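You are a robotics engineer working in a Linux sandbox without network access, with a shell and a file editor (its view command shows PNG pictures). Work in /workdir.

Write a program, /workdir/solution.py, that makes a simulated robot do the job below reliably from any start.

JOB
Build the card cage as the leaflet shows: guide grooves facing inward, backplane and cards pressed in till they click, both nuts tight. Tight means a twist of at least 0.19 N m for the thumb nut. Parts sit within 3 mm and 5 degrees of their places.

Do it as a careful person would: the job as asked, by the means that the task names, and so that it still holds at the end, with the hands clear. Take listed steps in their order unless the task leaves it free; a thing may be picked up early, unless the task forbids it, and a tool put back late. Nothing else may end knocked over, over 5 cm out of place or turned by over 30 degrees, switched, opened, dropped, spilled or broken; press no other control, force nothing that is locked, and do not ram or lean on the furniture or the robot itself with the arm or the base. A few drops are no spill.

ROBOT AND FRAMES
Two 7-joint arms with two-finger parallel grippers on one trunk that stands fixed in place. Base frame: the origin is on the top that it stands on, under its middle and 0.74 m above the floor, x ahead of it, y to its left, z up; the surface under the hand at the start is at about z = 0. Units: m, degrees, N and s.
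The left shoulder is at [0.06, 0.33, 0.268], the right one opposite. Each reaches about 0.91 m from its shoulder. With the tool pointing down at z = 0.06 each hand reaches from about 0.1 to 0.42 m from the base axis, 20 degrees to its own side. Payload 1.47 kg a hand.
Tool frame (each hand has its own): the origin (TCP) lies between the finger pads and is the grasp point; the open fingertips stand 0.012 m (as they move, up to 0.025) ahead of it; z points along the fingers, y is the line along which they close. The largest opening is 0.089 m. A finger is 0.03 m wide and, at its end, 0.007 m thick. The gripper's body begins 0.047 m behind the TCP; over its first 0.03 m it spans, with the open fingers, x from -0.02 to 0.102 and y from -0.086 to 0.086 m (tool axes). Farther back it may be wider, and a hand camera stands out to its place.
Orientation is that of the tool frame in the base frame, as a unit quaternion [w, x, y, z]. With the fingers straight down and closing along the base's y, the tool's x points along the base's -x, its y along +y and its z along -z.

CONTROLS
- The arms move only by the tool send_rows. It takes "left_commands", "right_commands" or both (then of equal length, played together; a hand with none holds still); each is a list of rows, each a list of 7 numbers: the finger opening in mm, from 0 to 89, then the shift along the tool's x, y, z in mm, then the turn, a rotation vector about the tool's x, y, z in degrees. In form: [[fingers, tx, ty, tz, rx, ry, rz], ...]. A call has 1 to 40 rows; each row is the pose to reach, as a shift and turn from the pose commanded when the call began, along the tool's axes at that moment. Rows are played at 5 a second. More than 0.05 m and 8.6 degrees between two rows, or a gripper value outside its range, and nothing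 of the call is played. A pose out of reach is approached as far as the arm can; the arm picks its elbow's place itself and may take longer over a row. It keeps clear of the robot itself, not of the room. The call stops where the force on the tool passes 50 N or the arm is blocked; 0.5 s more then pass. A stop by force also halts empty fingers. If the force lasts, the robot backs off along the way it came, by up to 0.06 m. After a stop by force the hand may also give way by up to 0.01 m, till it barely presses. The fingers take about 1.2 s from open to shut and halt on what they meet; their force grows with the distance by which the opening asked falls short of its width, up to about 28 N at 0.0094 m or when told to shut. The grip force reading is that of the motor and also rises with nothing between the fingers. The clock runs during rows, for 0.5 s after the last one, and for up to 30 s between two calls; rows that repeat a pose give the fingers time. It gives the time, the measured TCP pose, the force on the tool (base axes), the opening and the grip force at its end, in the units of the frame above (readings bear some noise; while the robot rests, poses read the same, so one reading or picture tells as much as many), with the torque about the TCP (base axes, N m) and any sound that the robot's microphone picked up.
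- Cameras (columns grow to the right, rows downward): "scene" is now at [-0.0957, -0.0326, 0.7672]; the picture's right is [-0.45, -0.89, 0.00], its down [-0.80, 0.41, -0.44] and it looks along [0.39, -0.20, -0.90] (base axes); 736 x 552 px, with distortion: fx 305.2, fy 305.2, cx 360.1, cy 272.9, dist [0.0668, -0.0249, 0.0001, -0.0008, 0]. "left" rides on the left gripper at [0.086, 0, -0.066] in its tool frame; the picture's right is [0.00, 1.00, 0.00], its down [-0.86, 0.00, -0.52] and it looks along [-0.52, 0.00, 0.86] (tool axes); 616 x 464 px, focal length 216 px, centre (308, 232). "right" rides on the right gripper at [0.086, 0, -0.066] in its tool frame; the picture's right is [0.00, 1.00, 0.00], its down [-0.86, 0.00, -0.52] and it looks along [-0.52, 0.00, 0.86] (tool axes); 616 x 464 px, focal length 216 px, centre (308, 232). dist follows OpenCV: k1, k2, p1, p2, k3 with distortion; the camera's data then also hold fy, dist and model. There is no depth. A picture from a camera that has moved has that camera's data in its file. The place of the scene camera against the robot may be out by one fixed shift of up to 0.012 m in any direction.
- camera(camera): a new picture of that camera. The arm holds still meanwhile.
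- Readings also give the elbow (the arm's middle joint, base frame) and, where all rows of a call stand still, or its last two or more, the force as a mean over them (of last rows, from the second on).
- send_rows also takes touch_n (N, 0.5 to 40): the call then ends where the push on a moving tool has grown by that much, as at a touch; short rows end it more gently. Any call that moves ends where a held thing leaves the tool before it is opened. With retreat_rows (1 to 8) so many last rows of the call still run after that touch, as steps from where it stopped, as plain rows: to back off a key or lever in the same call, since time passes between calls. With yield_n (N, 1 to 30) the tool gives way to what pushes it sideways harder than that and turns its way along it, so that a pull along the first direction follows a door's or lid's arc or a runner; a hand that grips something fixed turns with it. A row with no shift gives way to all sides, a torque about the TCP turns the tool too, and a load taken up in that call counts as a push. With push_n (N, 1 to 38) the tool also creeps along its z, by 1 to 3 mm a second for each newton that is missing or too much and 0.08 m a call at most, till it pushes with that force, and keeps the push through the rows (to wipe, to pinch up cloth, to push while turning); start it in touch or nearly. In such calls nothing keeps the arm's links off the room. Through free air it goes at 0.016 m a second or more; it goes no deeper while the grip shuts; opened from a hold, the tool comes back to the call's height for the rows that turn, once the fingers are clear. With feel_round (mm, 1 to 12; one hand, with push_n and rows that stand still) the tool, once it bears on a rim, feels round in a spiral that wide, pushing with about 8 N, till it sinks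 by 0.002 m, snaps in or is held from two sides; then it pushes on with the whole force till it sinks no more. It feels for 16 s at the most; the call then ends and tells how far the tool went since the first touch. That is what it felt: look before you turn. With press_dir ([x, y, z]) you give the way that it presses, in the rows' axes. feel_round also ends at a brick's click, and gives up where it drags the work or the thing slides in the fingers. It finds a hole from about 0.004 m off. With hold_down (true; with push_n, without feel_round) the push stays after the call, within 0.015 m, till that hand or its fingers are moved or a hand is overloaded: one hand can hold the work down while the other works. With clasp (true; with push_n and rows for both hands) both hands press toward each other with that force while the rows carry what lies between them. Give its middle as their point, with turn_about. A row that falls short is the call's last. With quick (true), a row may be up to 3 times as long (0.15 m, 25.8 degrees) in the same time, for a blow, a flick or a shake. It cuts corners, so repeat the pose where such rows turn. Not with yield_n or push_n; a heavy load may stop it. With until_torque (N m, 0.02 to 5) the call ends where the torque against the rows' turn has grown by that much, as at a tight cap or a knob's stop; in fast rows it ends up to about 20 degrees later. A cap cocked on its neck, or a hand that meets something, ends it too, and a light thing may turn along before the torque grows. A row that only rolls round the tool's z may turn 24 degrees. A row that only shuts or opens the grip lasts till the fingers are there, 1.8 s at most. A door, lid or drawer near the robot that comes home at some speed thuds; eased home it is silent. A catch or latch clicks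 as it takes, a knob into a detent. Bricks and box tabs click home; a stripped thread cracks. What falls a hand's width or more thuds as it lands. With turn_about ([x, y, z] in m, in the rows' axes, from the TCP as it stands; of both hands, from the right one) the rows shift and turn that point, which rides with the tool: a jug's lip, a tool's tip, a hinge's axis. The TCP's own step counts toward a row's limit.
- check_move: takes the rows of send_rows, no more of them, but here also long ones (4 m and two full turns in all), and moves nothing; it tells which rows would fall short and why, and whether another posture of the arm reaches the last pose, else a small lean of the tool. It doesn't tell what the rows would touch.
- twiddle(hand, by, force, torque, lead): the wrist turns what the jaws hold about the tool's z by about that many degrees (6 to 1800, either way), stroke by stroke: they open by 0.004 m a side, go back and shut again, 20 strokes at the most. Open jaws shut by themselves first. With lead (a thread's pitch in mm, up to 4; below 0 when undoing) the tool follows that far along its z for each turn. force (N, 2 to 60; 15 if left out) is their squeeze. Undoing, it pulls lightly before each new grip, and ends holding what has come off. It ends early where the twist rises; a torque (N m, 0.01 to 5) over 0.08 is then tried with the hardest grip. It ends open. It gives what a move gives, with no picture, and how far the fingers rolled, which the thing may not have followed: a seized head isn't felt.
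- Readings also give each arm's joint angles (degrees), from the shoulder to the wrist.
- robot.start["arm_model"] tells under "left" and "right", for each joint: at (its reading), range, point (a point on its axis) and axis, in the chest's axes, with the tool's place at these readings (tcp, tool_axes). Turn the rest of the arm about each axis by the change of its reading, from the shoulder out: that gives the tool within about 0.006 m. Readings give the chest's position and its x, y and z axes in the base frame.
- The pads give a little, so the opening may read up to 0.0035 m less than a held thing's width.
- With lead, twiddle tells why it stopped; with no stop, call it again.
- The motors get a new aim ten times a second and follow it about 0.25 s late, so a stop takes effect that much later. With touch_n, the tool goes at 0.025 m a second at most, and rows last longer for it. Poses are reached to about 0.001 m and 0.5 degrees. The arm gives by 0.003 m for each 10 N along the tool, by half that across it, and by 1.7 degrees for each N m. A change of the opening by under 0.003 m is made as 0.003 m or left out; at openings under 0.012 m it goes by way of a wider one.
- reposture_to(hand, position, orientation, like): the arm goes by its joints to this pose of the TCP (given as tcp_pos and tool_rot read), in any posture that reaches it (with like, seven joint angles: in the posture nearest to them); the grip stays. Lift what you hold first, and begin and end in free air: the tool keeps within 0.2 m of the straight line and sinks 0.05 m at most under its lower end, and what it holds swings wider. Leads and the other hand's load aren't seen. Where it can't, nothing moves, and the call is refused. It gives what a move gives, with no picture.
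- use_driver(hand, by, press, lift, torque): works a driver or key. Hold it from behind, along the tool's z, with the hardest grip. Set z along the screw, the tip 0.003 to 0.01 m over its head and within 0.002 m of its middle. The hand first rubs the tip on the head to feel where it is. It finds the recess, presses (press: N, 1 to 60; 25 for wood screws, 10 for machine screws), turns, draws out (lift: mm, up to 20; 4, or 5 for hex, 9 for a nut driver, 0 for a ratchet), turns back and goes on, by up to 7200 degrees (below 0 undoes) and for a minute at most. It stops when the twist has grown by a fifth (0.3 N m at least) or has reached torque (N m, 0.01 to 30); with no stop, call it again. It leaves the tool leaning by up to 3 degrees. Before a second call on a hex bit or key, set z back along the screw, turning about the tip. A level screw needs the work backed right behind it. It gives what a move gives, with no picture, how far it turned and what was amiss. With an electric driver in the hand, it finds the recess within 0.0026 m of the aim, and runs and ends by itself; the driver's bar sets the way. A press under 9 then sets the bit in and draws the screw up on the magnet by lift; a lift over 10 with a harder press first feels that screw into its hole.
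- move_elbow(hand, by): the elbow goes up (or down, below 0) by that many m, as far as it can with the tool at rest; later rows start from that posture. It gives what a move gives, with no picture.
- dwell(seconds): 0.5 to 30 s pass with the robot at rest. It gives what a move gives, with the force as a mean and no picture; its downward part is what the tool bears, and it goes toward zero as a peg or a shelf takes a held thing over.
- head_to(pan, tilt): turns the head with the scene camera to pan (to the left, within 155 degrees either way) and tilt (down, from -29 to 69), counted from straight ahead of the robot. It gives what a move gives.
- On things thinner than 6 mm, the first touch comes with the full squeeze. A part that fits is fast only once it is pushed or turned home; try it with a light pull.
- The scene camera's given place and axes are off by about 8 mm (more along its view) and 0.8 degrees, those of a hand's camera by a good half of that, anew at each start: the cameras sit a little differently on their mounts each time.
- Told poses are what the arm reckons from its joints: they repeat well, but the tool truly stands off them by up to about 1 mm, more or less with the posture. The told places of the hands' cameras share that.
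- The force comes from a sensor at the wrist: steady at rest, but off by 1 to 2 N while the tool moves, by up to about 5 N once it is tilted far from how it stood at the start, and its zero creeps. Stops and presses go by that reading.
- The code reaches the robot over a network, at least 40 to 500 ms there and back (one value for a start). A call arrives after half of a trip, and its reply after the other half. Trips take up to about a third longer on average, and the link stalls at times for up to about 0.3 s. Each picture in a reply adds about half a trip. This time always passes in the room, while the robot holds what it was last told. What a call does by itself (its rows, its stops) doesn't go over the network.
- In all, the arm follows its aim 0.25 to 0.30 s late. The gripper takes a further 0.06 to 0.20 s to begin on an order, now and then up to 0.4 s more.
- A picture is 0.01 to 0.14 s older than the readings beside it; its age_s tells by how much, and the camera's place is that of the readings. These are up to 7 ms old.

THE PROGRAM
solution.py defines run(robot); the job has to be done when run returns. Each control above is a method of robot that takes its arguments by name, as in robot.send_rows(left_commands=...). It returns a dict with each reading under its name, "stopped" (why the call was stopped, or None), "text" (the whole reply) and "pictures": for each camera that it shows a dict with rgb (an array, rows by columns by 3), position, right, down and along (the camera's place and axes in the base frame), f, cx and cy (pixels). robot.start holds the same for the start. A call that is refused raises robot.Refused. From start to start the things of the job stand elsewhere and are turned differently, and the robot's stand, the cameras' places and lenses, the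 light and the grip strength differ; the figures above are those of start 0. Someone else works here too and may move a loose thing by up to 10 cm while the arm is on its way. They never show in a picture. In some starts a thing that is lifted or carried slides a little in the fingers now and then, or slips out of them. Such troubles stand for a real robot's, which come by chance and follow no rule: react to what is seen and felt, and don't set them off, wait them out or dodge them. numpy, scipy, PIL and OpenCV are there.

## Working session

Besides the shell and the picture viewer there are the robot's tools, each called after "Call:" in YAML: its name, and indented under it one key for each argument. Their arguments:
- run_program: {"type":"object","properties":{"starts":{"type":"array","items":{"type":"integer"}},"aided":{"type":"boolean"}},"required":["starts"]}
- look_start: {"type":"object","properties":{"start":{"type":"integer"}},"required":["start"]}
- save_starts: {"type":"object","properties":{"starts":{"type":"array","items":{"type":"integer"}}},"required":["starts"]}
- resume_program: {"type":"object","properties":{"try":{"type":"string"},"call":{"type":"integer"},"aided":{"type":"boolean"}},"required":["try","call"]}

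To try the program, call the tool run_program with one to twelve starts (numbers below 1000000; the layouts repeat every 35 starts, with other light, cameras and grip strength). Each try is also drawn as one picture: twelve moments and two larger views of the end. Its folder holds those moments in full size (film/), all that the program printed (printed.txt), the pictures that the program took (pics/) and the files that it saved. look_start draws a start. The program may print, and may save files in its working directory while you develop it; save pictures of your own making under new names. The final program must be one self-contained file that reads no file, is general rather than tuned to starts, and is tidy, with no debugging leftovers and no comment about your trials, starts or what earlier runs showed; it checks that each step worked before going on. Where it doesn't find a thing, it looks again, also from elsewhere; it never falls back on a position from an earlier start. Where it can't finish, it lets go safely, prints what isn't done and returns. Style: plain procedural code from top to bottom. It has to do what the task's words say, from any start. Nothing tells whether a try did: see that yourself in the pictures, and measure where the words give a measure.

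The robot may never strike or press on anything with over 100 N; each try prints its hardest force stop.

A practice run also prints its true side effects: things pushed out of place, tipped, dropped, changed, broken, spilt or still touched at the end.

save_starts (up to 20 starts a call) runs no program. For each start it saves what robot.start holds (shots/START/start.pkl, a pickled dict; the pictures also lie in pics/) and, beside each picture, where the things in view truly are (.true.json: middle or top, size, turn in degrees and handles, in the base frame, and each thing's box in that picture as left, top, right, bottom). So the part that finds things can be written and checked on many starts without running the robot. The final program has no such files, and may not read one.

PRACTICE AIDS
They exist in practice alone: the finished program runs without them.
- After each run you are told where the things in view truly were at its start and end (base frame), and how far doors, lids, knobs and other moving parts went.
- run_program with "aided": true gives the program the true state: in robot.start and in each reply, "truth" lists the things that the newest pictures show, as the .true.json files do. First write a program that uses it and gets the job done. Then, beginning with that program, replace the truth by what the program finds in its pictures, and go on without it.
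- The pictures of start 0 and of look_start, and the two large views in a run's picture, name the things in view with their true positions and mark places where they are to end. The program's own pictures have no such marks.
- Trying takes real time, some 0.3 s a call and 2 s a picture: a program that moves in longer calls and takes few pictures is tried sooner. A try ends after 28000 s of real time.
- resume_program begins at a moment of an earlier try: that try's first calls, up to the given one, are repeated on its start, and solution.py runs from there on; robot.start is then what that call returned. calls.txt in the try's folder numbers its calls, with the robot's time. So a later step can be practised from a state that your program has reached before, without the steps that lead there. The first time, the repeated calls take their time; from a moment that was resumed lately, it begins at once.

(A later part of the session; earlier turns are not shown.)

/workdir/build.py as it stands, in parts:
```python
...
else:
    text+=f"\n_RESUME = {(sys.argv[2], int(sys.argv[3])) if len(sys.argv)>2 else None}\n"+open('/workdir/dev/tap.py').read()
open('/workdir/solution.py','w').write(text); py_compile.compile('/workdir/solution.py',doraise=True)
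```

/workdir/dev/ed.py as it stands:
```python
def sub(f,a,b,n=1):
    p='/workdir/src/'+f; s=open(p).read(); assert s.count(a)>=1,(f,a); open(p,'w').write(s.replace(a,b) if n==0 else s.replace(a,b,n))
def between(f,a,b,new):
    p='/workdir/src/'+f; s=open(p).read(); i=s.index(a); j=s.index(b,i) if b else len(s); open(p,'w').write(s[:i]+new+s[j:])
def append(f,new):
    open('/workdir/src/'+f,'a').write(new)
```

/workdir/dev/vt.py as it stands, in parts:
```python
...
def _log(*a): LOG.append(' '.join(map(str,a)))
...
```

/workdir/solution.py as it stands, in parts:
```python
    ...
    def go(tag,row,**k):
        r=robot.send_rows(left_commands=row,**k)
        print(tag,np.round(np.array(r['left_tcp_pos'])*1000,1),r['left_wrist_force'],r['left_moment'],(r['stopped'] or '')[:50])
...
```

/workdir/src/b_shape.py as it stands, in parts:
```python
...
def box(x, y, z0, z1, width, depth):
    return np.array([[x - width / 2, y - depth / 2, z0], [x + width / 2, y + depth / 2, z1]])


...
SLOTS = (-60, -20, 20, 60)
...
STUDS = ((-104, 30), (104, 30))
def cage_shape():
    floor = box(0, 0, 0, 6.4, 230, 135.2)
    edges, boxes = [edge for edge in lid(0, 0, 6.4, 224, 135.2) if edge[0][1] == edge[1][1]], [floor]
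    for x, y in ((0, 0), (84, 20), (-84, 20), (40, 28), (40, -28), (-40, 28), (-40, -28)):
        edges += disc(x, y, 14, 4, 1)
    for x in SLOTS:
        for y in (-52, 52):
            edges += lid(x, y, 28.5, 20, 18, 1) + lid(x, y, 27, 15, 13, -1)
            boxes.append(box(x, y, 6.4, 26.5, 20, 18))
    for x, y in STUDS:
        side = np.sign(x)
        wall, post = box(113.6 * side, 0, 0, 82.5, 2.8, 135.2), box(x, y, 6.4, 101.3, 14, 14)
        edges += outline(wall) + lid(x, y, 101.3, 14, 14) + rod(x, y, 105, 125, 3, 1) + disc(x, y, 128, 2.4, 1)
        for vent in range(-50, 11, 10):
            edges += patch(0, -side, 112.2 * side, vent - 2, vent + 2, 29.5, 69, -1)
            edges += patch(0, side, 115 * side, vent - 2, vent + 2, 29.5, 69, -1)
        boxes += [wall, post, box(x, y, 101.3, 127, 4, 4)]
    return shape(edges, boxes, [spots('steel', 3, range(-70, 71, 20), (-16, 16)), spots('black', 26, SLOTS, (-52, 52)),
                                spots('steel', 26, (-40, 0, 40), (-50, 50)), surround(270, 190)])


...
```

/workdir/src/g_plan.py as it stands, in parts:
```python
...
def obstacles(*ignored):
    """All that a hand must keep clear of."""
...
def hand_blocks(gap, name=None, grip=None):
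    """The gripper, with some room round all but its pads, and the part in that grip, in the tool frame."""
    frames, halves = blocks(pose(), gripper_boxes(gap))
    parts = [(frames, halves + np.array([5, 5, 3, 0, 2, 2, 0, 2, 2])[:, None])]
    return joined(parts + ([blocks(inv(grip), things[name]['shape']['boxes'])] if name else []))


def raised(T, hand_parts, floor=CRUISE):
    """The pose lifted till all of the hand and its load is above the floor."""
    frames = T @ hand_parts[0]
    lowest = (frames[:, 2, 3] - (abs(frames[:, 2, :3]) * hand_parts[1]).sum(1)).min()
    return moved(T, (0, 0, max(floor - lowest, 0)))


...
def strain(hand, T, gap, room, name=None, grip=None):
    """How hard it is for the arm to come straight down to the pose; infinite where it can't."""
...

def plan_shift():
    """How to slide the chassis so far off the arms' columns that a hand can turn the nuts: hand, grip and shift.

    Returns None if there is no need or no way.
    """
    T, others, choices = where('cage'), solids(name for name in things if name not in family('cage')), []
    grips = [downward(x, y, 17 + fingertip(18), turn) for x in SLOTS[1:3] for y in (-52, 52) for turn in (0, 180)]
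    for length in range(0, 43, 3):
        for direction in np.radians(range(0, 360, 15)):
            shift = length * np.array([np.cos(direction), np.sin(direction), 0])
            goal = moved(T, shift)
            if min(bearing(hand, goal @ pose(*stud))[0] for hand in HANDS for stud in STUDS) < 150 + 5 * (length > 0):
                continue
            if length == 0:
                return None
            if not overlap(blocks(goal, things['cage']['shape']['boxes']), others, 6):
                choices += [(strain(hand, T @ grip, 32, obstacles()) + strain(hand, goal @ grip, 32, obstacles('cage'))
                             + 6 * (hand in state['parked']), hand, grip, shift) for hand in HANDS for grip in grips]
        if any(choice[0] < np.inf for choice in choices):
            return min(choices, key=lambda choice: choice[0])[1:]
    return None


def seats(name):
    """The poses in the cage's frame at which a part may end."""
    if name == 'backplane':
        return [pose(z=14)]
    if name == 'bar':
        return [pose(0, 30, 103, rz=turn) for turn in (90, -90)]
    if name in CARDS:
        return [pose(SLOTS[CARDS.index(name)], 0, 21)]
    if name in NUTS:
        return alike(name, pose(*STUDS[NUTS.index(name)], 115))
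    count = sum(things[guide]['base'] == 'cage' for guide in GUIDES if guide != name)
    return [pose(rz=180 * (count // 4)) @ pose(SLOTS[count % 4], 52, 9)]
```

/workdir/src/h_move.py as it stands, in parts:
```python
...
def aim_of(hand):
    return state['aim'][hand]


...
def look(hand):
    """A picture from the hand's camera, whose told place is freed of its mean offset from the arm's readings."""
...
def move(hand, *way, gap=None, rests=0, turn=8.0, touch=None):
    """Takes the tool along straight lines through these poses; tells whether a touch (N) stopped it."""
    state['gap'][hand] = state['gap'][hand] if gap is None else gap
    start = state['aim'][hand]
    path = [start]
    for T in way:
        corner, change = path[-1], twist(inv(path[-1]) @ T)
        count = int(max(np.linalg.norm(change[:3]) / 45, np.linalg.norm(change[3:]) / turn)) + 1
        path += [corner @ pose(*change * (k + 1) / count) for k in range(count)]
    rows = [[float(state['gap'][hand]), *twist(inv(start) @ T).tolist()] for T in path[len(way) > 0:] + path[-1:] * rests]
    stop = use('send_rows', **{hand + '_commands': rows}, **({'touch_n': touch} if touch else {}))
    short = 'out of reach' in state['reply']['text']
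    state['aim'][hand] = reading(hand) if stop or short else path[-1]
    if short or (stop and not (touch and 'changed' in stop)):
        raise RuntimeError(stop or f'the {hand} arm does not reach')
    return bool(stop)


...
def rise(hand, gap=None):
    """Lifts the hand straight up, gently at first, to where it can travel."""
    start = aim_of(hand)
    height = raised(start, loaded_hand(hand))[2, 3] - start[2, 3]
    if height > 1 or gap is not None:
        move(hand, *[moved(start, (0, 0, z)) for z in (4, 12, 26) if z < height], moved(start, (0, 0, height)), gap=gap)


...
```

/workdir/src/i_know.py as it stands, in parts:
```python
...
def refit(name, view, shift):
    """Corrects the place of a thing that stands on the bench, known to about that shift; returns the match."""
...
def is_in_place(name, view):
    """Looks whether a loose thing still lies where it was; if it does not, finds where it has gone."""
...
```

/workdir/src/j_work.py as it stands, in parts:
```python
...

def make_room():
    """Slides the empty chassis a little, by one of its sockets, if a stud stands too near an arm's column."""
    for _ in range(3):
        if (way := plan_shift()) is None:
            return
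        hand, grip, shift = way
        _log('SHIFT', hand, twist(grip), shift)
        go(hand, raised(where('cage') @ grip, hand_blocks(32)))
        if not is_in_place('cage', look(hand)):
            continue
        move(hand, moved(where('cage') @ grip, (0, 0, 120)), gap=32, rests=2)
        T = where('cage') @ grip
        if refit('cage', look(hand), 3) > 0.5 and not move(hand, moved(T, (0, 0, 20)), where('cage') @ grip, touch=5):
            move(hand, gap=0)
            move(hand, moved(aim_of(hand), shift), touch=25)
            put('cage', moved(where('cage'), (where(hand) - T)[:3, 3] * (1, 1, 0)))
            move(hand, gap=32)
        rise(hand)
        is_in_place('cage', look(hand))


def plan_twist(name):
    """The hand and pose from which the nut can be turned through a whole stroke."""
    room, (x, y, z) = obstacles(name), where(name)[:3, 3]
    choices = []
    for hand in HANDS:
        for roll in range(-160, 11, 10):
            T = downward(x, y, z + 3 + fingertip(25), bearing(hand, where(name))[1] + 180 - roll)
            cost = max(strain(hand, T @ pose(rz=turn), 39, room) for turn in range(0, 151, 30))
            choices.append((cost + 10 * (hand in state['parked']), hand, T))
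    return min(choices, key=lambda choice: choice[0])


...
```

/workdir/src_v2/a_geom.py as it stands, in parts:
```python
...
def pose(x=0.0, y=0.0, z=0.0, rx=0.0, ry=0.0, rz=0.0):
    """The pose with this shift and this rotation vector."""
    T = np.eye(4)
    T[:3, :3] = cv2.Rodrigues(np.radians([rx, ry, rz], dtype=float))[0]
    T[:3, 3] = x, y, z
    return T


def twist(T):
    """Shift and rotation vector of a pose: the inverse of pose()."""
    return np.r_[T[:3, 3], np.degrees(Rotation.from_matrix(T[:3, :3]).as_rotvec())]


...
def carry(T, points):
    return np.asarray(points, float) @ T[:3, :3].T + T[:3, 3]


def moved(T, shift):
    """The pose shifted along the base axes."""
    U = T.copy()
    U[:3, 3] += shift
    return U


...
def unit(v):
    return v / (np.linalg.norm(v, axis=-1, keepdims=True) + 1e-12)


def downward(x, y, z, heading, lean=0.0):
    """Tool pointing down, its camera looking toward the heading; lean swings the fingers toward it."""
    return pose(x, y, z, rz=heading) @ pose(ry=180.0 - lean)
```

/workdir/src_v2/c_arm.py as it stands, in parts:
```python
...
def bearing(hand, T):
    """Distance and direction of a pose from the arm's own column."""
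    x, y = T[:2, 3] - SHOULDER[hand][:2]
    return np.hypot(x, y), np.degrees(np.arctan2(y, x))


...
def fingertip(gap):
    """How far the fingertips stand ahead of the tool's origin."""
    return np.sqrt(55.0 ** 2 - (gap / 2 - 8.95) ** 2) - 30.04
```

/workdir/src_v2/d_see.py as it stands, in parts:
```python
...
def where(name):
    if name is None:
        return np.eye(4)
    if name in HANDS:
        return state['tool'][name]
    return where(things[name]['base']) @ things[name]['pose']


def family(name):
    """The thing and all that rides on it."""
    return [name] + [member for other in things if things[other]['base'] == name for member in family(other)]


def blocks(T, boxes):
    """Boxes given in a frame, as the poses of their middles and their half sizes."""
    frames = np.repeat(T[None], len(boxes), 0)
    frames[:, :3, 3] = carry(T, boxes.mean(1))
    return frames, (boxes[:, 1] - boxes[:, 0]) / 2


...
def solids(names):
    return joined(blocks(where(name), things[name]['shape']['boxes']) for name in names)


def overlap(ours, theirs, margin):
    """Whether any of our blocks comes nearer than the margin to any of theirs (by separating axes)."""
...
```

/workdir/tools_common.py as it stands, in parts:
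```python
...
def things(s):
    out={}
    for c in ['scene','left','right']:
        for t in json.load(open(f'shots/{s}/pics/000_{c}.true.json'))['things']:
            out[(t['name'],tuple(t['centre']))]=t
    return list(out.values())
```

Call:
resume_program:
  try: "017_start14"
  call: 40
  aided: true

```text
start 14: the program ran to its end; ended at 109 s after 12 calls; force stops 0; side effects: none; picture: runs/018_start14/film.png
truly, at the start (base frame, m): cage chassis middle [0.28, 0.337, 0.064], turned -3.0 degrees; card guide middle [0.349, 0.655, 0.048], turned 90.0 degrees; card guide middle [0.349, 0.615, 0.048], turned 90.0 degrees; card guide middle [0.349, 0.575, 0.048], turned 90.0 degrees; card guide middle [0.349, 0.535, 0.048], turned 90.0 degrees; card guide middle [0.401, 0.655, 0.048], turned -90.0 degrees; card guide middle [0.401, 0.615, 0.048], turned -90.0 degrees; card guide middle [0.401, 0.575, 0.048], turned -90.0 degrees; card guide middle [0.401, 0.535, 0.048], turned -90.0 degrees; hold-down bar middle [0.176, 0.132, 0.006], turned -118.0 degrees; backplane middle [0.124, 0.523, 0.008], turned 141.0 degrees; red card middle [0.345, 0.078, 0.053], turned -90.0 degrees; green card middle [0.345, 0.166, 0.053], turned -90.0 degrees; blue card middle [0.345, 0.034, 0.053], turned -90.0 degrees; yellow card middle [0.345, 0.122, 0.053], turned -90.0 degrees; thumb nut middle [0.272, -0.09, 0.007], turned -48.0 degrees
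truly, at the end (base frame, m): cage chassis middle [0.296, 0.343, 0.064], turned 1.0 degrees; card guide middle [0.349, 0.655, 0.048], turned 90.0 degrees; card guide middle [0.349, 0.615, 0.048], turned 90.0 degrees; card guide middle [0.349, 0.575, 0.048], turned 90.0 degrees; card guide middle [0.349, 0.535, 0.048], turned 90.0 degrees; card guide middle [0.401, 0.655, 0.048], turned -90.0 degrees; card guide middle [0.401, 0.615, 0.048], turned -90.0 degrees; card guide middle [0.401, 0.575, 0.048], turned -90.0 degrees; card guide middle [0.401, 0.535, 0.048], turned -90.0 degrees; hold-down bar middle [0.176, 0.132, 0.006], turned -118.0 degrees; backplane middle [0.124, 0.523, 0.008], turned 141.0 degrees; red card middle [0.345, 0.078, 0.053], turned -90.0 degrees; green card middle [0.345, 0.166, 0.053], turned -90.0 degrees; blue card middle [0.345, 0.034, 0.053], turned -90.0 degrees; yellow card middle [0.345, 0.122, 0.053], turned -90.0 degrees; thumb nut middle [0.272, -0.09, 0.007], turned -48.0 degrees
[0.2968, 0.2846, 0.0424] 0.0177
up [296.8 284.6  42.4] [1.0, -0.4, -3.0] [0.06, -0.08, 0.0] 
up [296.8 284.6  42.4] [3.7, -0.6, -9.5] [-0.01, -0.06, 0.01] 
up [296.5 284.7  43.2] [3.3, -0.4, -10.1] [-0.12, -0.16, 0.01] 
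up [296.1 284.5  44.1] [2.7, 1.8, -11.3] [-0.16, -0.22, -0.1] 
drag [298.3 285.4  43.1] [-5.5, -4.3, -8.3] [-0.06, 0.01, 0.24] 
drag [302.1 287.1  42.8] [-8.4, -1.9, -7.3] [-0.03, 0.05, 0.5] 
drag [307.5 288.8  43.2] [-10.3, -3.4, -5.8] [-0.06, 0.09, 0.55] 
drag [313.7 290.6  43.5] [-8.5, -3.3, -6.0] [-0.22, 0.21, 0.46] 
drag [318.8 291.7  43.8] [-10.5, -3.0, -5.0] [-0.11, 0.16, 0.53] 
down [319.  291.7  43.7] [-16.8, -3.8, 11.6] [-0.07, 0.32, 0.54] 
open [319.3 291.5  43.8] [-0.5, 0.0, 0.2] [0.0, -0.07, 0.0] 
rise [326.4 291.5 162.1] [-0.1, 0.7, 0.5] [-0.12, -0.04, 0.02]
```

```bash
cd /workdir && python3 - <<'EOF'
import sys; sys.path.insert(0,'/workdir/dev')
from ed import *
sub('g_plan.py',"    grips = [downward(x, y, 17 + fingertip(18), turn) for x in SLOTS[1:3] for y in (-52, 52) for turn in (0, 180)]",
"    grips = [downward(0, 0, 8 + fingertip(8), heading) for heading in range(0, 360, 15)]")
sub('g_plan.py',"strain(hand, T @ grip, 32, obstacles()) + strain(hand, goal @ grip, 32, obstacles('cage'))","strain(hand, T @ grip, 22, obstacles()) + strain(hand, goal @ grip, 22, obstacles('cage'))")
between('j_work.py','def make_room','def plan_twist','''def make_room():
    """Slides the empty chassis a little, by its middle standoff, if a stud stands too near an arm's column."""
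    for _ in range(4):
        if (way := plan_shift()) is None:
            return
        hand, grip, shift = way
        _log('SHIFT', hand, twist(grip), shift)
        go(hand, raised(where('cage') @ grip, hand_blocks(22)))
        if not is_in_place('cage', look(hand)):
            continue
        move(hand, moved(where('cage') @ grip, (0, 0, 120)), gap=22, rests=2)
        if refit('cage', look(hand), 3) > 0.5:
            T = where('cage') @ grip
            if not move(hand, moved(T, (0, 0, 20)), T, touch=5):
                move(hand, gap=0)
                move(hand, moved(T, (0, 0, 4)), rests=2)
                move(hand, moved(T, shift + (0, 0, 4)), touch=35)
                move(hand, moved(aim_of(hand), (0, 0, -3)))
                put('cage', moved(where('cage'), (where(hand) - T)[:3, 3] * (1, 1, 0)))
                move(hand, gap=22)
        rise(hand)
        is_in_place('cage', look(hand))


''')
EOF
python3 build.py dev && sed -i "s/^        make_room()/        make_room(); return/" solution.py && grep -n "make_room()" solution.py
```

```text
1313:def make_room():
1439:        make_room(); return
```

Call:
run_program:
  starts: [14,19,26,17]
  aided: true

```text
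start 14: the program ran to its end; ended at 115 s after 53 calls; force stops 1, the hardest at 50 N; side effects: none; picture: runs/019_start14/film.png
truly, at the start (base frame, m): cage chassis middle [0.28, 0.337, 0.064], turned -3.0 degrees; card guide middle [0.349, 0.655, 0.048], turned 90.0 degrees; card guide middle [0.349, 0.615, 0.048], turned 90.0 degrees; card guide middle [0.349, 0.575, 0.048], turned 90.0 degrees; card guide middle [0.349, 0.535, 0.048], turned 90.0 degrees; card guide middle [0.401, 0.655, 0.048], turned -90.0 degrees; card guide middle [0.401, 0.615, 0.048], turned -90.0 degrees; card guide middle [0.401, 0.575, 0.048], turned -90.0 degrees; card guide middle [0.401, 0.535, 0.048], turned -90.0 degrees; hold-down bar middle [0.176, 0.132, 0.006], turned -118.0 degrees; backplane middle [0.124, 0.523, 0.008], turned 141.0 degrees; red card middle [0.345, 0.078, 0.053], turned -90.0 degrees; green card middle [0.345, 0.166, 0.053], turned -90.0 degrees; blue card middle [0.345, 0.034, 0.053], turned -90.0 degrees; yellow card middle [0.345, 0.122, 0.053], turned -90.0 degrees; thumb nut middle [0.272, -0.09, 0.007], turned -48.0 degrees
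truly, at the end (base frame, m): cage chassis middle [0.28, 0.337, 0.064], turned -3.0 degrees; card guide middle [0.349, 0.615, 0.048], turned 90.0 degrees; card guide middle [0.349, 0.575, 0.048], turned 90.0 degrees; card guide middle [0.349, 0.535, 0.048], turned 90.0 degrees; card guide middle [0.401, 0.575, 0.048], turned -90.0 degrees; card guide middle [0.401, 0.535, 0.048], turned -90.0 degrees; hold-down bar middle [0.176, 0.132, 0.006], turned -118.0 degrees; backplane middle [0.124, 0.523, 0.008], turned 141.0 degrees; red card middle [0.345, 0.078, 0.053], turned -90.0 degrees; green card middle [0.345, 0.166, 0.053], turned -90.0 degrees; blue card middle [0.345, 0.034, 0.053], turned -90.0 degrees; yellow card middle [0.345, 0.122, 0.053], turned -90.0 degrees; thumb nut middle [0.272, -0.09, 0.007], turned -48.0 degrees; thumb nut middle [0.427, -0.062, 0.007], turned -91.0 degrees; leaflet middle [0.622, 0.343, 0.133], turned -97.0 degrees
^^^^^^^^^^^^^^^^^^^^
  File "solution.py", line 904, in move
    raise RuntimeError(stop or f'the {hand} arm does not reach')
RuntimeError: stopped in row 4 (left hand): the force on the tool passed its limit at 50 N (the readings are from after the stop); the commanded pose is now the measured one

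start 19: the program ran to its end; ended at 115 s after 51 calls; force stops 1, the hardest at 50 N; side effects: wj cage is still touched; picture: runs/019_start19/film.png
truly, at the start (base frame, m): cage chassis middle [0.275, -0.268, 0.064], turned 22.0 degrees; card guide middle [0.349, 0.055, 0.048], turned 90.0 degrees; card guide middle [0.349, 0.015, 0.048], turned 90.0 degrees; card guide middle [0.349, -0.025, 0.048], turned 90.0 degrees; card guide middle [0.349, -0.065, 0.048], turned 90.0 degrees; card guide middle [0.401, 0.055, 0.048], turned -90.0 degrees; card guide middle [0.401, 0.015, 0.048], turned -90.0 degrees; card guide middle [0.401, -0.025, 0.048], turned -90.0 degrees; card guide middle [0.401, -0.065, 0.048], turned -90.0 degrees; hold-down bar middle [0.102, -0.56, 0.006], turned -178.0 degrees; backplane middle [0.145, -0.011, 0.008], turned -85.0 degrees; red card middle [0.345, -0.522, 0.053], turned -90.0 degrees; green card middle [0.345, -0.434, 0.053], turned -90.0 degrees; blue card middle [0.345, -0.566, 0.053], turned -90.0 degrees; yellow card middle [0.345, -0.478, 0.053], turned -90.0 degrees; thumb nut middle [0.201, -0.447, 0.007], turned 145.0 degrees
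truly, at the end (base frame, m): cage chassis middle [0.275, -0.268, 0.064], turned 22.0 degrees; card guide middle [0.349, 0.055, 0.048], turned 90.0 degrees; card guide middle [0.349, 0.015, 0.048], turned 90.0 degrees; card guide middle [0.349, -0.025, 0.048], turned 90.0 degrees; card guide middle [0.349, -0.065, 0.048], turned 90.0 degrees; card guide middle [0.401, 0.055, 0.048], turned -90.0 degrees; card guide middle [0.401, 0.015, 0.048], turned -90.0 degrees; card guide middle [0.401, -0.025, 0.048], turned -90.0 degrees; card guide middle [0.401, -0.065, 0.048], turned -90.0 degrees; hold-down bar middle [0.102, -0.56, 0.006], turned -178.0 degrees; backplane middle [0.145, -0.011, 0.008], turned -85.0 degrees; red card middle [0.345, -0.522, 0.053], turned -90.0 degrees; green card middle [0.345, -0.434, 0.053], turned -90.0 degrees; blue card middle [0.345, -0.566, 0.053], turned -90.0 degrees; yellow card middle [0.345, -0.478, 0.053], turned -90.0 degrees; thumb nut middle [0.201, -0.447, 0.007], turned 145.0 degrees
^^^^^^^^^^^^^^^^^^^
  File "solution.py", line 904, in move
    raise RuntimeError(stop or f'the {hand} arm does not reach')
RuntimeError: stopped in row 4 (right hand): the force on the tool passed its limit at 50 N (the readings are from after the stop); the commanded pose is now the measured one

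start 26: the program ran to its end; ended at 132 s after 57 calls; force stops 1, the hardest at 50 N; side effects: wj cage is still touched; picture: runs/019_start26/film.png
truly, at the start (base frame, m): cage chassis middle [0.274, -0.224, 0.064], turned 50.0 degrees; card guide middle [0.137, 0.074, 0.048], turned 135.0 degrees; card guide middle [0.165, 0.045, 0.048], turned 135.0 degrees; card guide middle [0.194, 0.017, 0.048], turned 135.0 degrees; card guide middle [0.222, -0.011, 0.048], turned 135.0 degrees; card guide middle [0.174, 0.11, 0.048], turned -45.0 degrees; card guide middle [0.202, 0.082, 0.048], turned -45.0 degrees; card guide middle [0.23, 0.054, 0.048], turned -45.0 degrees; card guide middle [0.259, 0.026, 0.048], turned -45.0 degrees; hold-down bar middle [0.304, -0.492, 0.006], turned -42.0 degrees; backplane middle [0.12, -0.101, 0.008], turned -147.0 degrees; red card middle [0.543, -0.337, 0.053], turned -45.0 degrees; green card middle [0.48, -0.275, 0.053], turned -45.0 degrees; blue card middle [0.574, -0.368, 0.053], turned -45.0 degrees; yellow card middle [0.511, -0.306, 0.053], turned -45.0 degrees; thumb nut middle [0.692, -0.195, 0.007], turned -168.0 degrees
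truly, at the end (base frame, m): cage chassis middle [0.274, -0.224, 0.064], turned 50.0 degrees; card guide middle [0.137, 0.074, 0.048], turned 135.0 degrees; card guide middle [0.165, 0.045, 0.048], turned 135.0 degrees; card guide middle [0.194, 0.017, 0.048], turned 135.0 degrees; card guide middle [0.222, -0.011, 0.048], turned 135.0 degrees; card guide middle [0.174, 0.11, 0.048], turned -45.0 degrees; card guide middle [0.202, 0.082, 0.048], turned -45.0 degrees; card guide middle [0.23, 0.054, 0.048], turned -45.0 degrees; card guide middle [0.259, 0.026, 0.048], turned -45.0 degrees; hold-down bar middle [0.304, -0.492, 0.006], turned -42.0 degrees; backplane middle [0.12, -0.101, 0.008], turned -147.0 degrees; red card middle [0.543, -0.337, 0.053], turned -45.0 degrees; green card middle [0.48, -0.275, 0.053], turned -45.0 degrees; blue card middle [0.574, -0.368, 0.053], turned -45.0 degrees; yellow card middle [0.511, -0.306, 0.053], turned -45.0 degrees; thumb nut middle [0.692, -0.195, 0.007], turned -168.0 degrees
^^^^^^^^^^^^^^^^^^^
  File "solution.py", line 904, in move
    raise RuntimeError(stop or f'the {hand} arm does not reach')
RuntimeError: stopped in row 4 (right hand): the force on the tool passed its limit at 50 N (the readings are from after the stop); the commanded pose is now the measured one

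start 17: the program ran to its end; ended at 100 s after 46 calls; force stops 1, the hardest at 50 N; side effects: none; picture: runs/019_start17/film.png
truly, at the start (base frame, m): cage chassis middle [0.271, 0.201, 0.064], turned -8.0 degrees; card guide middle [0.568, 0.358, 0.048], turned 45.0 degrees; card guide middle [0.54, 0.33, 0.048], turned 45.0 degrees; card guide middle [0.512, 0.301, 0.048], turned 45.0 degrees; card guide middle [0.484, 0.273, 0.048], turned 45.0 degrees; card guide middle [0.605, 0.321, 0.048], turned -135.0 degrees; card guide middle [0.577, 0.293, 0.048], turned -135.0 degrees; card guide middle [0.549, 0.265, 0.048], turned -135.0 degrees; card guide middle [0.52, 0.236, 0.048], turned -135.0 degrees; hold-down bar middle [0.01, 0.172, 0.006], turned -55.0 degrees; backplane middle [0.407, 0.493, 0.008], turned 33.0 degrees; red card middle [0.158, -0.047, 0.053], turned -135.0 degrees; green card middle [0.22, 0.015, 0.053], turned -135.0 degrees; blue card middle [0.127, -0.079, 0.053], turned -135.0 degrees; yellow card middle [0.189, -0.016, 0.053], turned -135.0 degrees; thumb nut middle [0.044, -0.143, 0.007], turned -141.0 degrees
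truly, at the end (base frame, m): cage chassis middle [0.271, 0.201, 0.064], turned -8.0 degrees; card guide middle [0.568, 0.358, 0.048], turned 45.0 degrees; card guide middle [0.54, 0.33, 0.048], turned 45.0 degrees; card guide middle [0.512, 0.301, 0.048], turned 45.0 degrees; card guide middle [0.484, 0.273, 0.048], turned 45.0 degrees; card guide middle [0.605, 0.321, 0.048], turned -135.0 degrees; card guide middle [0.577, 0.293, 0.048], turned -135.0 degrees; card guide middle [0.549, 0.265, 0.048], turned -135.0 degrees; card guide middle [0.52, 0.236, 0.048], turned -135.0 degrees; hold-down bar middle [0.01, 0.172, 0.006], turned -55.0 degrees; backplane middle [0.407, 0.493, 0.008], turned 33.0 degrees; red card middle [0.158, -0.047, 0.053], turned -135.0 degrees; green card middle [0.22, 0.015, 0.053], turned -135.0 degrees; blue card middle [0.127, -0.079, 0.053], turned -135.0 degrees; yellow card middle [0.189, -0.016, 0.053], turned -135.0 degrees; thumb nut middle [0.044, -0.143, 0.007], turned -141.0 degrees
^^^^^^^^^^^^^^^^^^^^
  File "solution.py", line 904, in move
    raise RuntimeError(stop or f'the {hand} arm does not reach')
RuntimeError: stopped in row 4 (left hand): the force on the tool passed its limit at 50 N (the readings are from after the stop); the commanded pose is now the measured one
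```

```bash
cd /workdir && for s in 14 19; do grep -A40 -m1 SHIFT runs/019_start$s/log.txt | grep -v "camera\| cand " | cut -c1-150; done; for s in 26 17; do grep "SHIFT\|refit cage\|35}\|cpu" runs/019_start$s/log.txt | cut -c1-150; done
```

```text
SHIFT left [   0.      0.     32.74 -178.46   23.49    0.  ] [28.98  7.76  0.  ]
  [35] 82s repo l  p=[280.5 337.6 175.3] F=[-0.4, 0.0, 0.4] M=[0.01, -0.07, 0.01] g=88.7  
   refit cage 0.86 [-0.47 -0.22  0.97 -0.14  0.2   0.03] TRUE-EST [ 0.1 -0.6 -0. ] yaw -0.1 tilt 0
  [37] 83s send l  p=[279.7 337.9 153.4] F=[-0.4, 0.2, 0.1] M=[-0.01, -0.06, 0.0] g=22.0  
   refit cage 0.8 [ 0.02 -0.16  0.19 -0.    0.    0.06] TRUE-EST [ 0.  -0.5 -0.2] yaw -0.2 tilt 0
  [39] 90s send l {'touch_n': 5} p=[279.8 337.7  34.3] F=[-0.6, 0.2, 0.8] M=[-0.01, -0.06, 0.02] g=22.0 STOP stopped in row 4 (left hand): the force o
  [40] 92s send l  p=[279.7 337.3 175.1] F=[-0.4, 0.0, 0.1] M=[-0.01, -0.05, 0.01] g=22.0  
   refit cage 0.84 [-0.09  0.02 -0.35  0.    0.   -0.02] TRUE-EST [ 0.1 -0.5  0.1] yaw -0.1 tilt 0
SHIFT left [   0.      0.     32.74 -178.46   23.49    0.  ] [33.  0.  0.]
  [42] 94s send l  p=[279.7 337.5 174.9] F=[-0.4, -0.1, 0.2] M=[0.01, -0.05, 0.02] g=22.0  
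   refit cage 0.85 [ 0.07 -0.09  0.11  0.   -0.   -0.02] TRUE-EST [ 0.1 -0.4  0. ] yaw -0.1 tilt 0
  [44] 96s send l  p=[279.7 337.2 152.4] F=[-0.3, 0.0, 0.2] M=[0.0, -0.05, 0.01] g=22.0  
   refit cage 0.81 [-0.2   0.18  0.27 -0.   -0.    0.03] TRUE-EST [ 0.2 -0.6 -0.3] yaw -0.1 tilt 0
  [46] 102s send l {'touch_n': 5} p=[280.1 337.2  34.2] F=[-0.6, 0.1, 0.6] M=[-0.01, -0.04, 0.0] g=22.0 STOP stopped in row 4 (left hand): the force o
  [47] 104s send l  p=[279.3 337.1 175.4] F=[-0.4, 0.4, 0.5] M=[-0.06, -0.08, 0.01] g=22.0  
   refit cage 0.86 [ 0.06 -0.04 -0.07  0.    0.   -0.03] TRUE-EST [ 0.2 -0.5 -0.2] yaw -0.1 tilt 0
SHIFT left [   0.      0.     32.74 -178.46   23.49    0.  ] [33.  0.  0.]
  [49] 107s send l  p=[279.3 337.1 174.9] F=[-0.4, 0.3, 0.1] M=[-0.02, -0.06, 0.0] g=22.0  
   refit cage 0.86 [ 0.08  0.02 -0.04  0.    0.    0.01] TRUE-EST [ 0.1 -0.6 -0.1] yaw -0.1 tilt 0
  [51] 109s send l  p=[279.2 337.2 153.1] F=[-0.4, 0.3, 0.1] M=[-0.05, -0.07, 0.02] g=22.0  
   refit cage 0.8 [-0.15 -0.11  0.34 -0.   -0.    0.03] TRUE-EST [ 0.3 -0.5 -0.5] yaw -0.2 tilt 0
  [53] 115s send l {'touch_n': 5} p=[278.2 337.8  34.4] F=[-0.5, -0.1, 0.2] M=[0.02, -0.1, 0.01] g=22.0 STOP stopped in row 4 (left hand): the force o
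Traceback (most recent call last):
  File "solution.py", line 1511, in run
    _run(_Tap(robot))
    ~~~~^^^^^^^^^^^^^
  File "solution.py", line 1439, in run
    make_room(); return
    ~~~~~~~~~^^
  File "solution.py", line 1326, in make_room
    if not move(hand, moved(T, (0, 0, 20)), T, touch=5):
           ~~~~^^^^^^^^^^^^^^^^^^^^^^^^^^^^^^^^^^^^^^^^
  File "solution.py", line 904, in move
SHIFT right [   0.      0.     32.74 -178.46   23.49    0.  ] [37.67 10.09  0.  ]
  [35] 82s repo l  p=[227.  203.4 329.7] F=[0.4, -0.1, 0.2] M=[0.02, 0.05, 0.01] g=88.7  
  [36] 85s repo l  p=[  5.8 532.7 329.5] F=[0.3, -0.3, -0.1] M=[0.04, 0.04, 0.01] g=88.7  
  [37] 87s repo l  p=[-38.4 697.9 329.8] F=[0.2, -0.3, 0.4] M=[0.05, 0.03, 0.01] g=88.7  
  [38] 89s repo r  p=[   6.  -532.5  329.4] F=[0.0, -0.3, 0.1] M=[0.06, 0.0, -0.01] g=88.7  
  [39] 92s repo r  p=[ 262.  -271.9  329.9] F=[-0.1, -0.2, -0.1] M=[0.04, -0.01, 0.0] g=88.7  
  [40] 94s repo r  p=[ 275.3 -268.1  175.1] F=[-0.1, -0.1, 0.0] M=[0.02, -0.01, -0.01] g=88.7  
   refit cage 0.86 [ 0.    0.56 -0.99  0.04  0.   -0.04] TRUE-EST [-0.4 -0.2 -0.1] yaw -0.4 tilt 0
  [42] 96s send r  p=[ 274.8 -267.4  153.1] F=[0.0, 0.0, 0.1] M=[0.01, 0.0, 0.0] g=21.9  
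   refit cage 0.8 [-0.32 -0.08  0.15 -0.    0.    0.04] TRUE-EST [-0.1 -0.1 -0.2] yaw -0.4 tilt 0
  [44] 102s send r {'touch_n': 5} p=[ 275.6 -268.1   34.3] F=[0.1, -0.1, 0.7] M=[0.0, 0.03, 0.0] g=21.9 STOP stopped in row 4 (right hand): the force 
  [45] 104s send r  p=[ 274.8 -268.   174.9] F=[0.0, -0.1, -0.4] M=[0.03, 0.01, -0.01] g=21.9  
   refit cage 0.86 [ 0.08  0.1  -0.05 -0.    0.   -0.03] TRUE-EST [-0.2 -0.2 -0.1] yaw -0.4 tilt 0
SHIFT right [   0.      0.     32.74 -178.46   23.49    0.  ] [37.67 10.09  0.  ]
  [47] 107s send r  p=[ 274.7 -268.   175. ] F=[0.0, -0.1, -0.4] M=[0.02, 0.01, 0.0] g=21.9  
   refit cage 0.85 [-0.01  0.02  0.01  0.   -0.    0.  ] TRUE-EST [-0.2 -0.2 -0.2] yaw -0.4 tilt 0
  [49] 109s send r  p=[ 274.3 -267.4  153.1] F=[0.1, 0.1, -0.2] M=[-0.02, 0.01, 0.0] g=21.9  
   refit cage 0.8 [-0.08 -0.14 -0.04 -0.   -0.    0.05] TRUE-EST [-0.1 -0.1 -0.1] yaw -0.4 tilt 0
  [51] 115s send r {'touch_n': 5} p=[ 274.3 -267.8   34.1] F=[0.4, 0.0, 0.0] M=[0.01, 0.05, 0.0] g=21.9 STOP stopped in row 4 (right hand): the force 
Traceback (most recent call last):
  File "solution.py", line 1511, in run
    _run(_Tap(robot))
    ~~~~^^^^^^^^^^^^^
  File "solution.py", line 1439, in run
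    make_room(); return
    ~~~~~~~~~^^
  File "solution.py", line 1326, in make_room
    if not move(hand, moved(T, (0, 0, 20)), T, touch=5):
           ~~~~^^^^^^^^^^^^^^^^^^^^^^^^^^^^^^^^^^^^^^^^
  File "solution.py", line 904, in move
    raise RuntimeError(stop or f'the {hand} arm does not reach')
RuntimeError: stopped in row 4 (right hand): the force on the tool passed its limit at 50 N (the readings are from after the stop); the commanded pose

cpu 21.988739684000002
SHIFT right [   0.      0.     32.74 -173.87   46.59    0.  ] [23.18  6.21  0.  ]
   refit cage 0.77 [ 0.11  0.63 -1.88  0.25 -0.08  0.02] TRUE-EST [0.5 0.3 0.1] yaw 0.0 tilt 0
   refit cage 0.76 [-0.33  0.05 -0.24  0.    0.   -0.01] TRUE-EST [0.8 0.2 0.3] yaw 0.0 tilt 0
   refit cage 0.78 [ 0.18  0.04 -0.02  0.   -0.    0.02] TRUE-EST [0.6 0.2 0.3] yaw 0.0 tilt 0
SHIFT right [   0.      0.     32.74 -173.87   46.59    0.  ] [23.18  6.21  0.  ]
   refit cage 0.78 [ 0.07  0.02 -0.03  0.    0.    0.01] TRUE-EST [0.6 0.2 0.4] yaw 0.0 tilt 0
   refit cage 0.76 [ 0.04 -0.18 -0.14 -0.    0.    0.  ] TRUE-EST [0.5 0.3 0.5] yaw 0.0 tilt 0
cpu 22.065602456
SHIFT left [   0.      0.     32.74 -173.87   46.59    0.  ] [15.59 -9.    0.  ]
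   refit cage 0.84 [ 0.44 -0.17 -0.78 -0.19 -0.11 -0.03] TRUE-EST [ 0.4 -0.6 -0. ] yaw 0.1 tilt 0
   refit cage 0.82 [-0.16 -0.17  0.04  0.    0.    0.03] TRUE-EST [ 0.6 -0.5 -0.1] yaw 0.0 tilt 0
   refit cage 0.84 [-0.05  0.4  -0.29  0.   -0.    0.  ] TRUE-EST [ 0.7 -0.9  0.2] yaw 0.0 tilt 0
SHIFT left [   0.      0.     32.74 -173.87   46.59    0.  ] [15.59 -9.    0.  ]
   refit cage 0.85 [ 0.09 -0.05 -0.01 -0.    0.    0.01] TRUE-EST [ 0.6 -0.8  0.2] yaw 0.0 tilt 0
   refit cage 0.82 [ 0.12 -0.17  0.09  0.    0.   -0.01] TRUE-EST [ 0.4 -0.6  0.1] yaw 0.0 tilt 0
cpu 23.099249822
```

```bash
cd /workdir && python3 - <<'EOF'
import sys; sys.path.insert(0,'/workdir/dev')
from ed import *
between('g_plan.py','def plan_shift','def seats','''def plan_shift():
    """How to slide the chassis so far off the arms' columns that a hand can turn the nuts: hand, grip and shift.

    Returns None if there is no need or no way.
    """
    def leeway(T):
        return min(bearing(hand, T @ pose(*stud))[0] for hand in HANDS for stud in STUDS)

    T, others = where('cage'), solids(name for name in things if name not in family('cage'))
    grips = [downward(x, y, 17 + fingertip(18), turn) for x in SLOTS[1:3] for y in (-52, 52) for turn in (0, 180)]
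    for length in range(3, 43, 3) if leeway(T) < 150 else ():
        shifts = [carry(pose(rz=direction), (length, 0, 0)) for direction in range(0, 360, 15)]
        choices = [(strain(hand, T @ grip, 32, obstacles()) + strain(hand, moved(T, shift) @ grip, 32, obstacles('cage'))
                    + 6 * (hand in state['parked']) - grip[1, 3] / 10, hand, grip, shift)
                   for shift in shifts if leeway(moved(T, shift)) > 156
                   if not overlap(blocks(moved(T, shift), things['cage']['shape']['boxes']), others, 6)
                   for hand in HANDS for grip in grips]
        if any(choice[0] < np.inf for choice in choices):
            return min(choices, key=lambda choice: choice[0])[1:]
    return None


''')
between('j_work.py','def make_room','def plan_twist','''def make_room():
    """Drags the empty chassis a little, lifting it by a socket, if a stud stands too near an arm's column."""
    for _ in range(4):
        if (way := plan_shift()) is None:
            return
        hand, grip, shift = way
        _log('SHIFT', hand, twist(grip), shift)
        go(hand, raised(where('cage') @ grip, hand_blocks(32)))
        if not is_in_place('cage', look(hand)):
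            continue
        move(hand, moved(where('cage') @ grip, (0, 0, 120)), gap=32, rests=2)
        if refit('cage', look(hand), 3) > 0.5:
            T = where('cage') @ grip
            if not move(hand, moved(T, (0, 0, 20)), T, touch=5):
                move(hand, gap=0)
                drag = [moved(T, share * (shift + 3 * unit(shift)) + (0, 0, 6)) for share in np.linspace(0, 1, 22)]
                move(hand, moved(T, (0, 0, 3)), drag[0], *drag, moved(T, shift + (0, 0, 1)), rests=2)
                put('cage', moved(where('cage'), 0.8 * shift))
                move(hand, gap=32)
        rise(hand)
        is_in_place('cage', look(hand))


''')
sub('h_move.py',"(touch and 'changed' in stop)","(touch and 'the force on the tool' in stop)")
sub('b_shape.py',"    floor = box(0, 0, 0, 6.4, 230, 135.2)\n","    floor = box(0, 0, 0, 6.4, 230, 135.2)\n")
EOF
python3 build.py dev && sed -i "s/^        make_room()/        make_room(); return/" solution.py
for s in 15 17 29; do echo "--- $s"; grep -B4 -A1 "TROUBLE" runs/017_start$s/log.txt | grep -v "camera\| cand " | grep -v "no hand can\|TWIST\|^--" | cut -c1-260 | head -14; done
```

```text
--- 15
   refit cage 0.79 [ 0.03  0.22  0.56 -0.   -0.   -0.01] TRUE-EST [ 0.3 -0.3 -0.2] yaw -0.5 tilt 0
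   load TRUE-EST [-0.1 -0.9  0.3] yaw -0.2 tilt 0
  [48] 111s send l {'touch_n': 3.5} p=[250.  172.2  60.3] F=[-0.6, -0.2, -0.1] M=[0.06, -0.11, 0.04] g=12.2  left hand out of reach, approached as far as the arm can: row 2 (row 2: the arm would meet the robot's body; short by 0.015 m and 0.0 degrees)
TROUBLE backplane the left arm does not reach
  [49] 113s send l  p=[250.  172.3  60.3] F=[-0.9, -0.2, -0.1] M=[0.07, -0.14, 0.05] g=12.2  
   refit cage 0.8 [-0.27 -0.09  0.43 -0.    0.   -0.05] TRUE-EST [ 0.2 -0.2 -0.2] yaw -0.5 tilt 0
   load TRUE-EST [ 0.5 -0.6  0.1] yaw 0.3 tilt 0
  [56] 122s send l {'touch_n': 3.5} p=[251.  173.2  60.4] F=[-0.9, 0.1, -0.2] M=[0.02, -0.15, 0.04] g=12.2  left hand out of reach, approached as far as the arm can: row 2 (row 2: the arm would meet the robot's body; short by 0.015 m and 0.0 degrees)
TROUBLE backplane the left arm does not reach
  [57] 124s send l  p=[251.  173.3  60.5] F=[-0.9, 0.1, -0.3] M=[0.02, -0.16, 0.04] g=12.2  
  [70] 145s send l  p=[136.2 463.7 177.4] F=[-0.7, -0.6, 0.4] M=[0.1, -0.11, 0.01] g=25.6  
  [71] 148s send l  p=[136.9 462.5  53.6] F=[-0.6, -0.3, 0.3] M=[0.05, -0.1, 0.01] g=25.6  
   refit backplane 0.04 [-8.51 -2.11  0.13 -0.   -0.    0.08] TRUE-EST [-39.8 -59.5   0.7] yaw -1.2 tilt 0
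TROUBLE backplane the backplane is not where it was
--- 17
  [320] 480s send l {'touch_n': 5} p=[ 11.6 170.6  30.2] F=[0.4, -0.1, 0.1] M=[0.0, 0.07, -0.01] g=29.9  
  [321] 481s send l  p=[ 11.6 170.6  30.2] F=[0.8, 0.3, 0.1] M=[-0.02, 0.07, 0.0] g=16.1  
  [322] 483s send l  p=[ 11.2 170.6 181.6] F=[0.2, -0.2, -1.0] M=[0.0, 0.03, -0.03] g=16.1  
  [322] reposture_to REFUSED it found no way there; nothing moved
TROUBLE bar reposture_to was refused: it found no way there; nothing moved
  [323] 485s send l  p=[ 11.2 170.5 181.9] F=[0.3, -0.1, -1.2] M=[0.01, 0.05, -0.03] g=16.1  
  [323] reposture_to REFUSED it found no way there; nothing moved
TROUBLE bar reposture_to was refused: it found no way there; nothing moved
  [324] 486s send l  p=[ 11.2 170.5 181.9] F=[0.5, -0.2, -1.2] M=[0.03, 0.08, -0.03] g=16.1  
   refit cage 0.69 [-0.15 -0.08  0.16 -0.   -0.   -0.06] TRUE-EST [0.9 0.1 0. ] yaw 0.1 tilt 0
   rider first nut 0.89 [ 0.03 -0.26 -0.51 -0.21  0.03 -0.01] TRUE-EST [ 0.1 -0.4  0. ] yaw -18.9 tilt 0
  [372] 561s send l  p=[173.7 244.4 184.8] F=[0.1, 0.2, 0.1] M=[-0.05, 0.02, -0.02] g=38.4  
  [373] 562s send l  p=[173.6 244.5 184.8] F=[0.3, 0.3, -0.1] M=[-0.06, 0.06, -0.02] g=46.5  
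  [374] 564s send l  p=[173.7 244.4 184.8] F=[0.1, 0.3, 0.0] M=[-0.06, 0.03, -0.02] g=46.5  
--- 29
  [312] 486s send l  p=[180.7 -69.5 174. ] F=[-0.1, 0.3, 0.6] M=[-0.05, -0.03, 0.0] g=39.2  
  [313] 487s send l  p=[180.6 -69.4  50.6] F=[-0.4, 0.0, 0.7] M=[0.0, -0.07, 0.0] g=39.2  
   refit first nut 0.01 [ 5.94  1.4   0.05 -0.   -0.    0.02] TRUE-EST [ -56.8 -137.    -0. ] yaw 66.8 tilt 0
TROUBLE first nut the first nut is not where it was
  [315] 489s send l  p=[180.5 -69.7  50.7] F=[-0.6, 0.0, 0.8] M=[0.0, -0.1, 0.01] g=39.2  
```

Call:
run_program:
  starts: [14,19,26]
  aided: true

```text
start 14: the program ran to its end; ended at 123 s after 54 calls; force stops 0; side effects: none; picture: runs/020_start14/film.png
truly, at the start (base frame, m): cage chassis middle [0.28, 0.337, 0.064], turned -3.0 degrees; card guide middle [0.349, 0.655, 0.048], turned 90.0 degrees; card guide middle [0.349, 0.615, 0.048], turned 90.0 degrees; card guide middle [0.349, 0.575, 0.048], turned 90.0 degrees; card guide middle [0.349, 0.535, 0.048], turned 90.0 degrees; card guide middle [0.401, 0.655, 0.048], turned -90.0 degrees; card guide middle [0.401, 0.615, 0.048], turned -90.0 degrees; card guide middle [0.401, 0.575, 0.048], turned -90.0 degrees; card guide middle [0.401, 0.535, 0.048], turned -90.0 degrees; hold-down bar middle [0.176, 0.132, 0.006], turned -118.0 degrees; backplane middle [0.124, 0.523, 0.008], turned 141.0 degrees; red card middle [0.345, 0.078, 0.053], turned -90.0 degrees; green card middle [0.345, 0.166, 0.053], turned -90.0 degrees; blue card middle [0.345, 0.034, 0.053], turned -90.0 degrees; yellow card middle [0.345, 0.122, 0.053], turned -90.0 degrees; thumb nut middle [0.272, -0.09, 0.007], turned -48.0 degrees
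truly, at the end (base frame, m): cage chassis middle [0.301, 0.36, 0.064], turned -5.0 degrees; card guide middle [0.349, 0.655, 0.048], turned 90.0 degrees; card guide middle [0.349, 0.615, 0.048], turned 90.0 degrees; card guide middle [0.349, 0.575, 0.048], turned 90.0 degrees; card guide middle [0.349, 0.535, 0.048], turned 90.0 degrees; card guide middle [0.401, 0.655, 0.048], turned -90.0 degrees; card guide middle [0.401, 0.615, 0.048], turned -90.0 degrees; card guide middle [0.401, 0.575, 0.048], turned -90.0 degrees; card guide middle [0.401, 0.535, 0.048], turned -90.0 degrees; hold-down bar middle [0.176, 0.132, 0.006], turned -118.0 degrees; backplane middle [0.124, 0.523, 0.008], turned 141.0 degrees; red card middle [0.345, 0.078, 0.053], turned -90.0 degrees; green card middle [0.345, 0.166, 0.053], turned -90.0 degrees; blue card middle [0.345, 0.034, 0.053], turned -90.0 degrees; yellow card middle [0.345, 0.122, 0.053], turned -90.0 degrees; thumb nut middle [0.272, -0.09, 0.007], turned -48.0 degrees

start 19: the program ran to its end; ended at 128 s after 54 calls; force stops 0; side effects: none; picture: runs/020_start19/film.png
truly, at the start (base frame, m): cage chassis middle [0.275, -0.268, 0.064], turned 22.0 degrees; card guide middle [0.349, 0.055, 0.048], turned 90.0 degrees; card guide middle [0.349, 0.015, 0.048], turned 90.0 degrees; card guide middle [0.349, -0.025, 0.048], turned 90.0 degrees; card guide middle [0.349, -0.065, 0.048], turned 90.0 degrees; card guide middle [0.401, 0.055, 0.048], turned -90.0 degrees; card guide middle [0.401, 0.015, 0.048], turned -90.0 degrees; card guide middle [0.401, -0.025, 0.048], turned -90.0 degrees; card guide middle [0.401, -0.065, 0.048], turned -90.0 degrees; hold-down bar middle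 [0.102, -0.56, 0.006], turned -178.0 degrees; backplane middle [0.145, -0.011, 0.008], turned -85.0 degrees; red card middle [0.345, -0.522, 0.053], turned -90.0 degrees; green card middle [0.345, -0.434, 0.053], turned -90.0 degrees; blue card middle [0.345, -0.566, 0.053], turned -90.0 degrees; yellow card middle [0.345, -0.478, 0.053], turned -90.0 degrees; thumb nut middle [0.201, -0.447, 0.007], turned 145.0 degrees
truly, at the end (base frame, m): cage chassis middle [0.292, -0.234, 0.064], turned 18.0 degrees; card guide middle [0.349, 0.055, 0.048], turned 90.0 degrees; card guide middle [0.349, 0.015, 0.048], turned 90.0 degrees; card guide middle [0.349, -0.025, 0.048], turned 90.0 degrees; card guide middle [0.349, -0.065, 0.048], turned 90.0 degrees; card guide middle [0.401, 0.055, 0.048], turned -90.0 degrees; card guide middle [0.401, 0.015, 0.048], turned -90.0 degrees; card guide middle [0.401, -0.025, 0.048], turned -90.0 degrees; card guide middle [0.401, -0.065, 0.048], turned -90.0 degrees; hold-down bar middle [0.102, -0.56, 0.006], turned -178.0 degrees; backplane middle [0.145, -0.011, 0.008], turned -85.0 degrees; red card middle [0.345, -0.522, 0.053], turned -90.0 degrees; green card middle [0.345, -0.434, 0.053], turned -90.0 degrees; blue card middle [0.345, -0.566, 0.053], turned -90.0 degrees; yellow card middle [0.345, -0.478, 0.053], turned -90.0 degrees; thumb nut middle [0.201, -0.447, 0.007], turned 145.0 degrees

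start 26: the program ran to its end; ended at 188 s after 80 calls; force stops 0; side effects: none; picture: runs/020_start26/film.png
truly, at the start (base frame, m): cage chassis middle [0.274, -0.224, 0.064], turned 50.0 degrees; card guide middle [0.137, 0.074, 0.048], turned 135.0 degrees; card guide middle [0.165, 0.045, 0.048], turned 135.0 degrees; card guide middle [0.194, 0.017, 0.048], turned 135.0 degrees; card guide middle [0.222, -0.011, 0.048], turned 135.0 degrees; card guide middle [0.174, 0.11, 0.048], turned -45.0 degrees; card guide middle [0.202, 0.082, 0.048], turned -45.0 degrees; card guide middle [0.23, 0.054, 0.048], turned -45.0 degrees; card guide middle [0.259, 0.026, 0.048], turned -45.0 degrees; hold-down bar middle [0.304, -0.492, 0.006], turned -42.0 degrees; backplane middle [0.12, -0.101, 0.008], turned -147.0 degrees; red card middle [0.543, -0.337, 0.053], turned -45.0 degrees; green card middle [0.48, -0.275, 0.053], turned -45.0 degrees; blue card middle [0.574, -0.368, 0.053], turned -45.0 degrees; yellow card middle [0.511, -0.306, 0.053], turned -45.0 degrees; thumb nut middle [0.692, -0.195, 0.007], turned -168.0 degrees
truly, at the end (base frame, m): cage chassis middle [0.291, -0.206, 0.064], turned 44.0 degrees; card guide middle [0.137, 0.074, 0.048], turned 135.0 degrees; card guide middle [0.165, 0.045, 0.048], turned 135.0 degrees; card guide middle [0.194, 0.017, 0.048], turned 135.0 degrees; card guide middle [0.222, -0.011, 0.048], turned 135.0 degrees; card guide middle [0.174, 0.11, 0.048], turned -45.0 degrees; card guide middle [0.202, 0.082, 0.048], turned -45.0 degrees; card guide middle [0.23, 0.054, 0.048], turned -45.0 degrees; card guide middle [0.259, 0.026, 0.048], turned -45.0 degrees; hold-down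 bar middle [0.304, -0.492, 0.006], turned -42.0 degrees; backplane middle [0.12, -0.101, 0.008], turned -147.0 degrees; red card middle [0.543, -0.337, 0.053], turned -45.0 degrees; green card middle [0.48, -0.275, 0.053], turned -45.0 degrees; blue card middle [0.574, -0.368, 0.053], turned -45.0 degrees; yellow card middle [0.511, -0.306, 0.053], turned -45.0 degrees; thumb nut middle [0.692, -0.195, 0.007], turned -168.0 degrees
```

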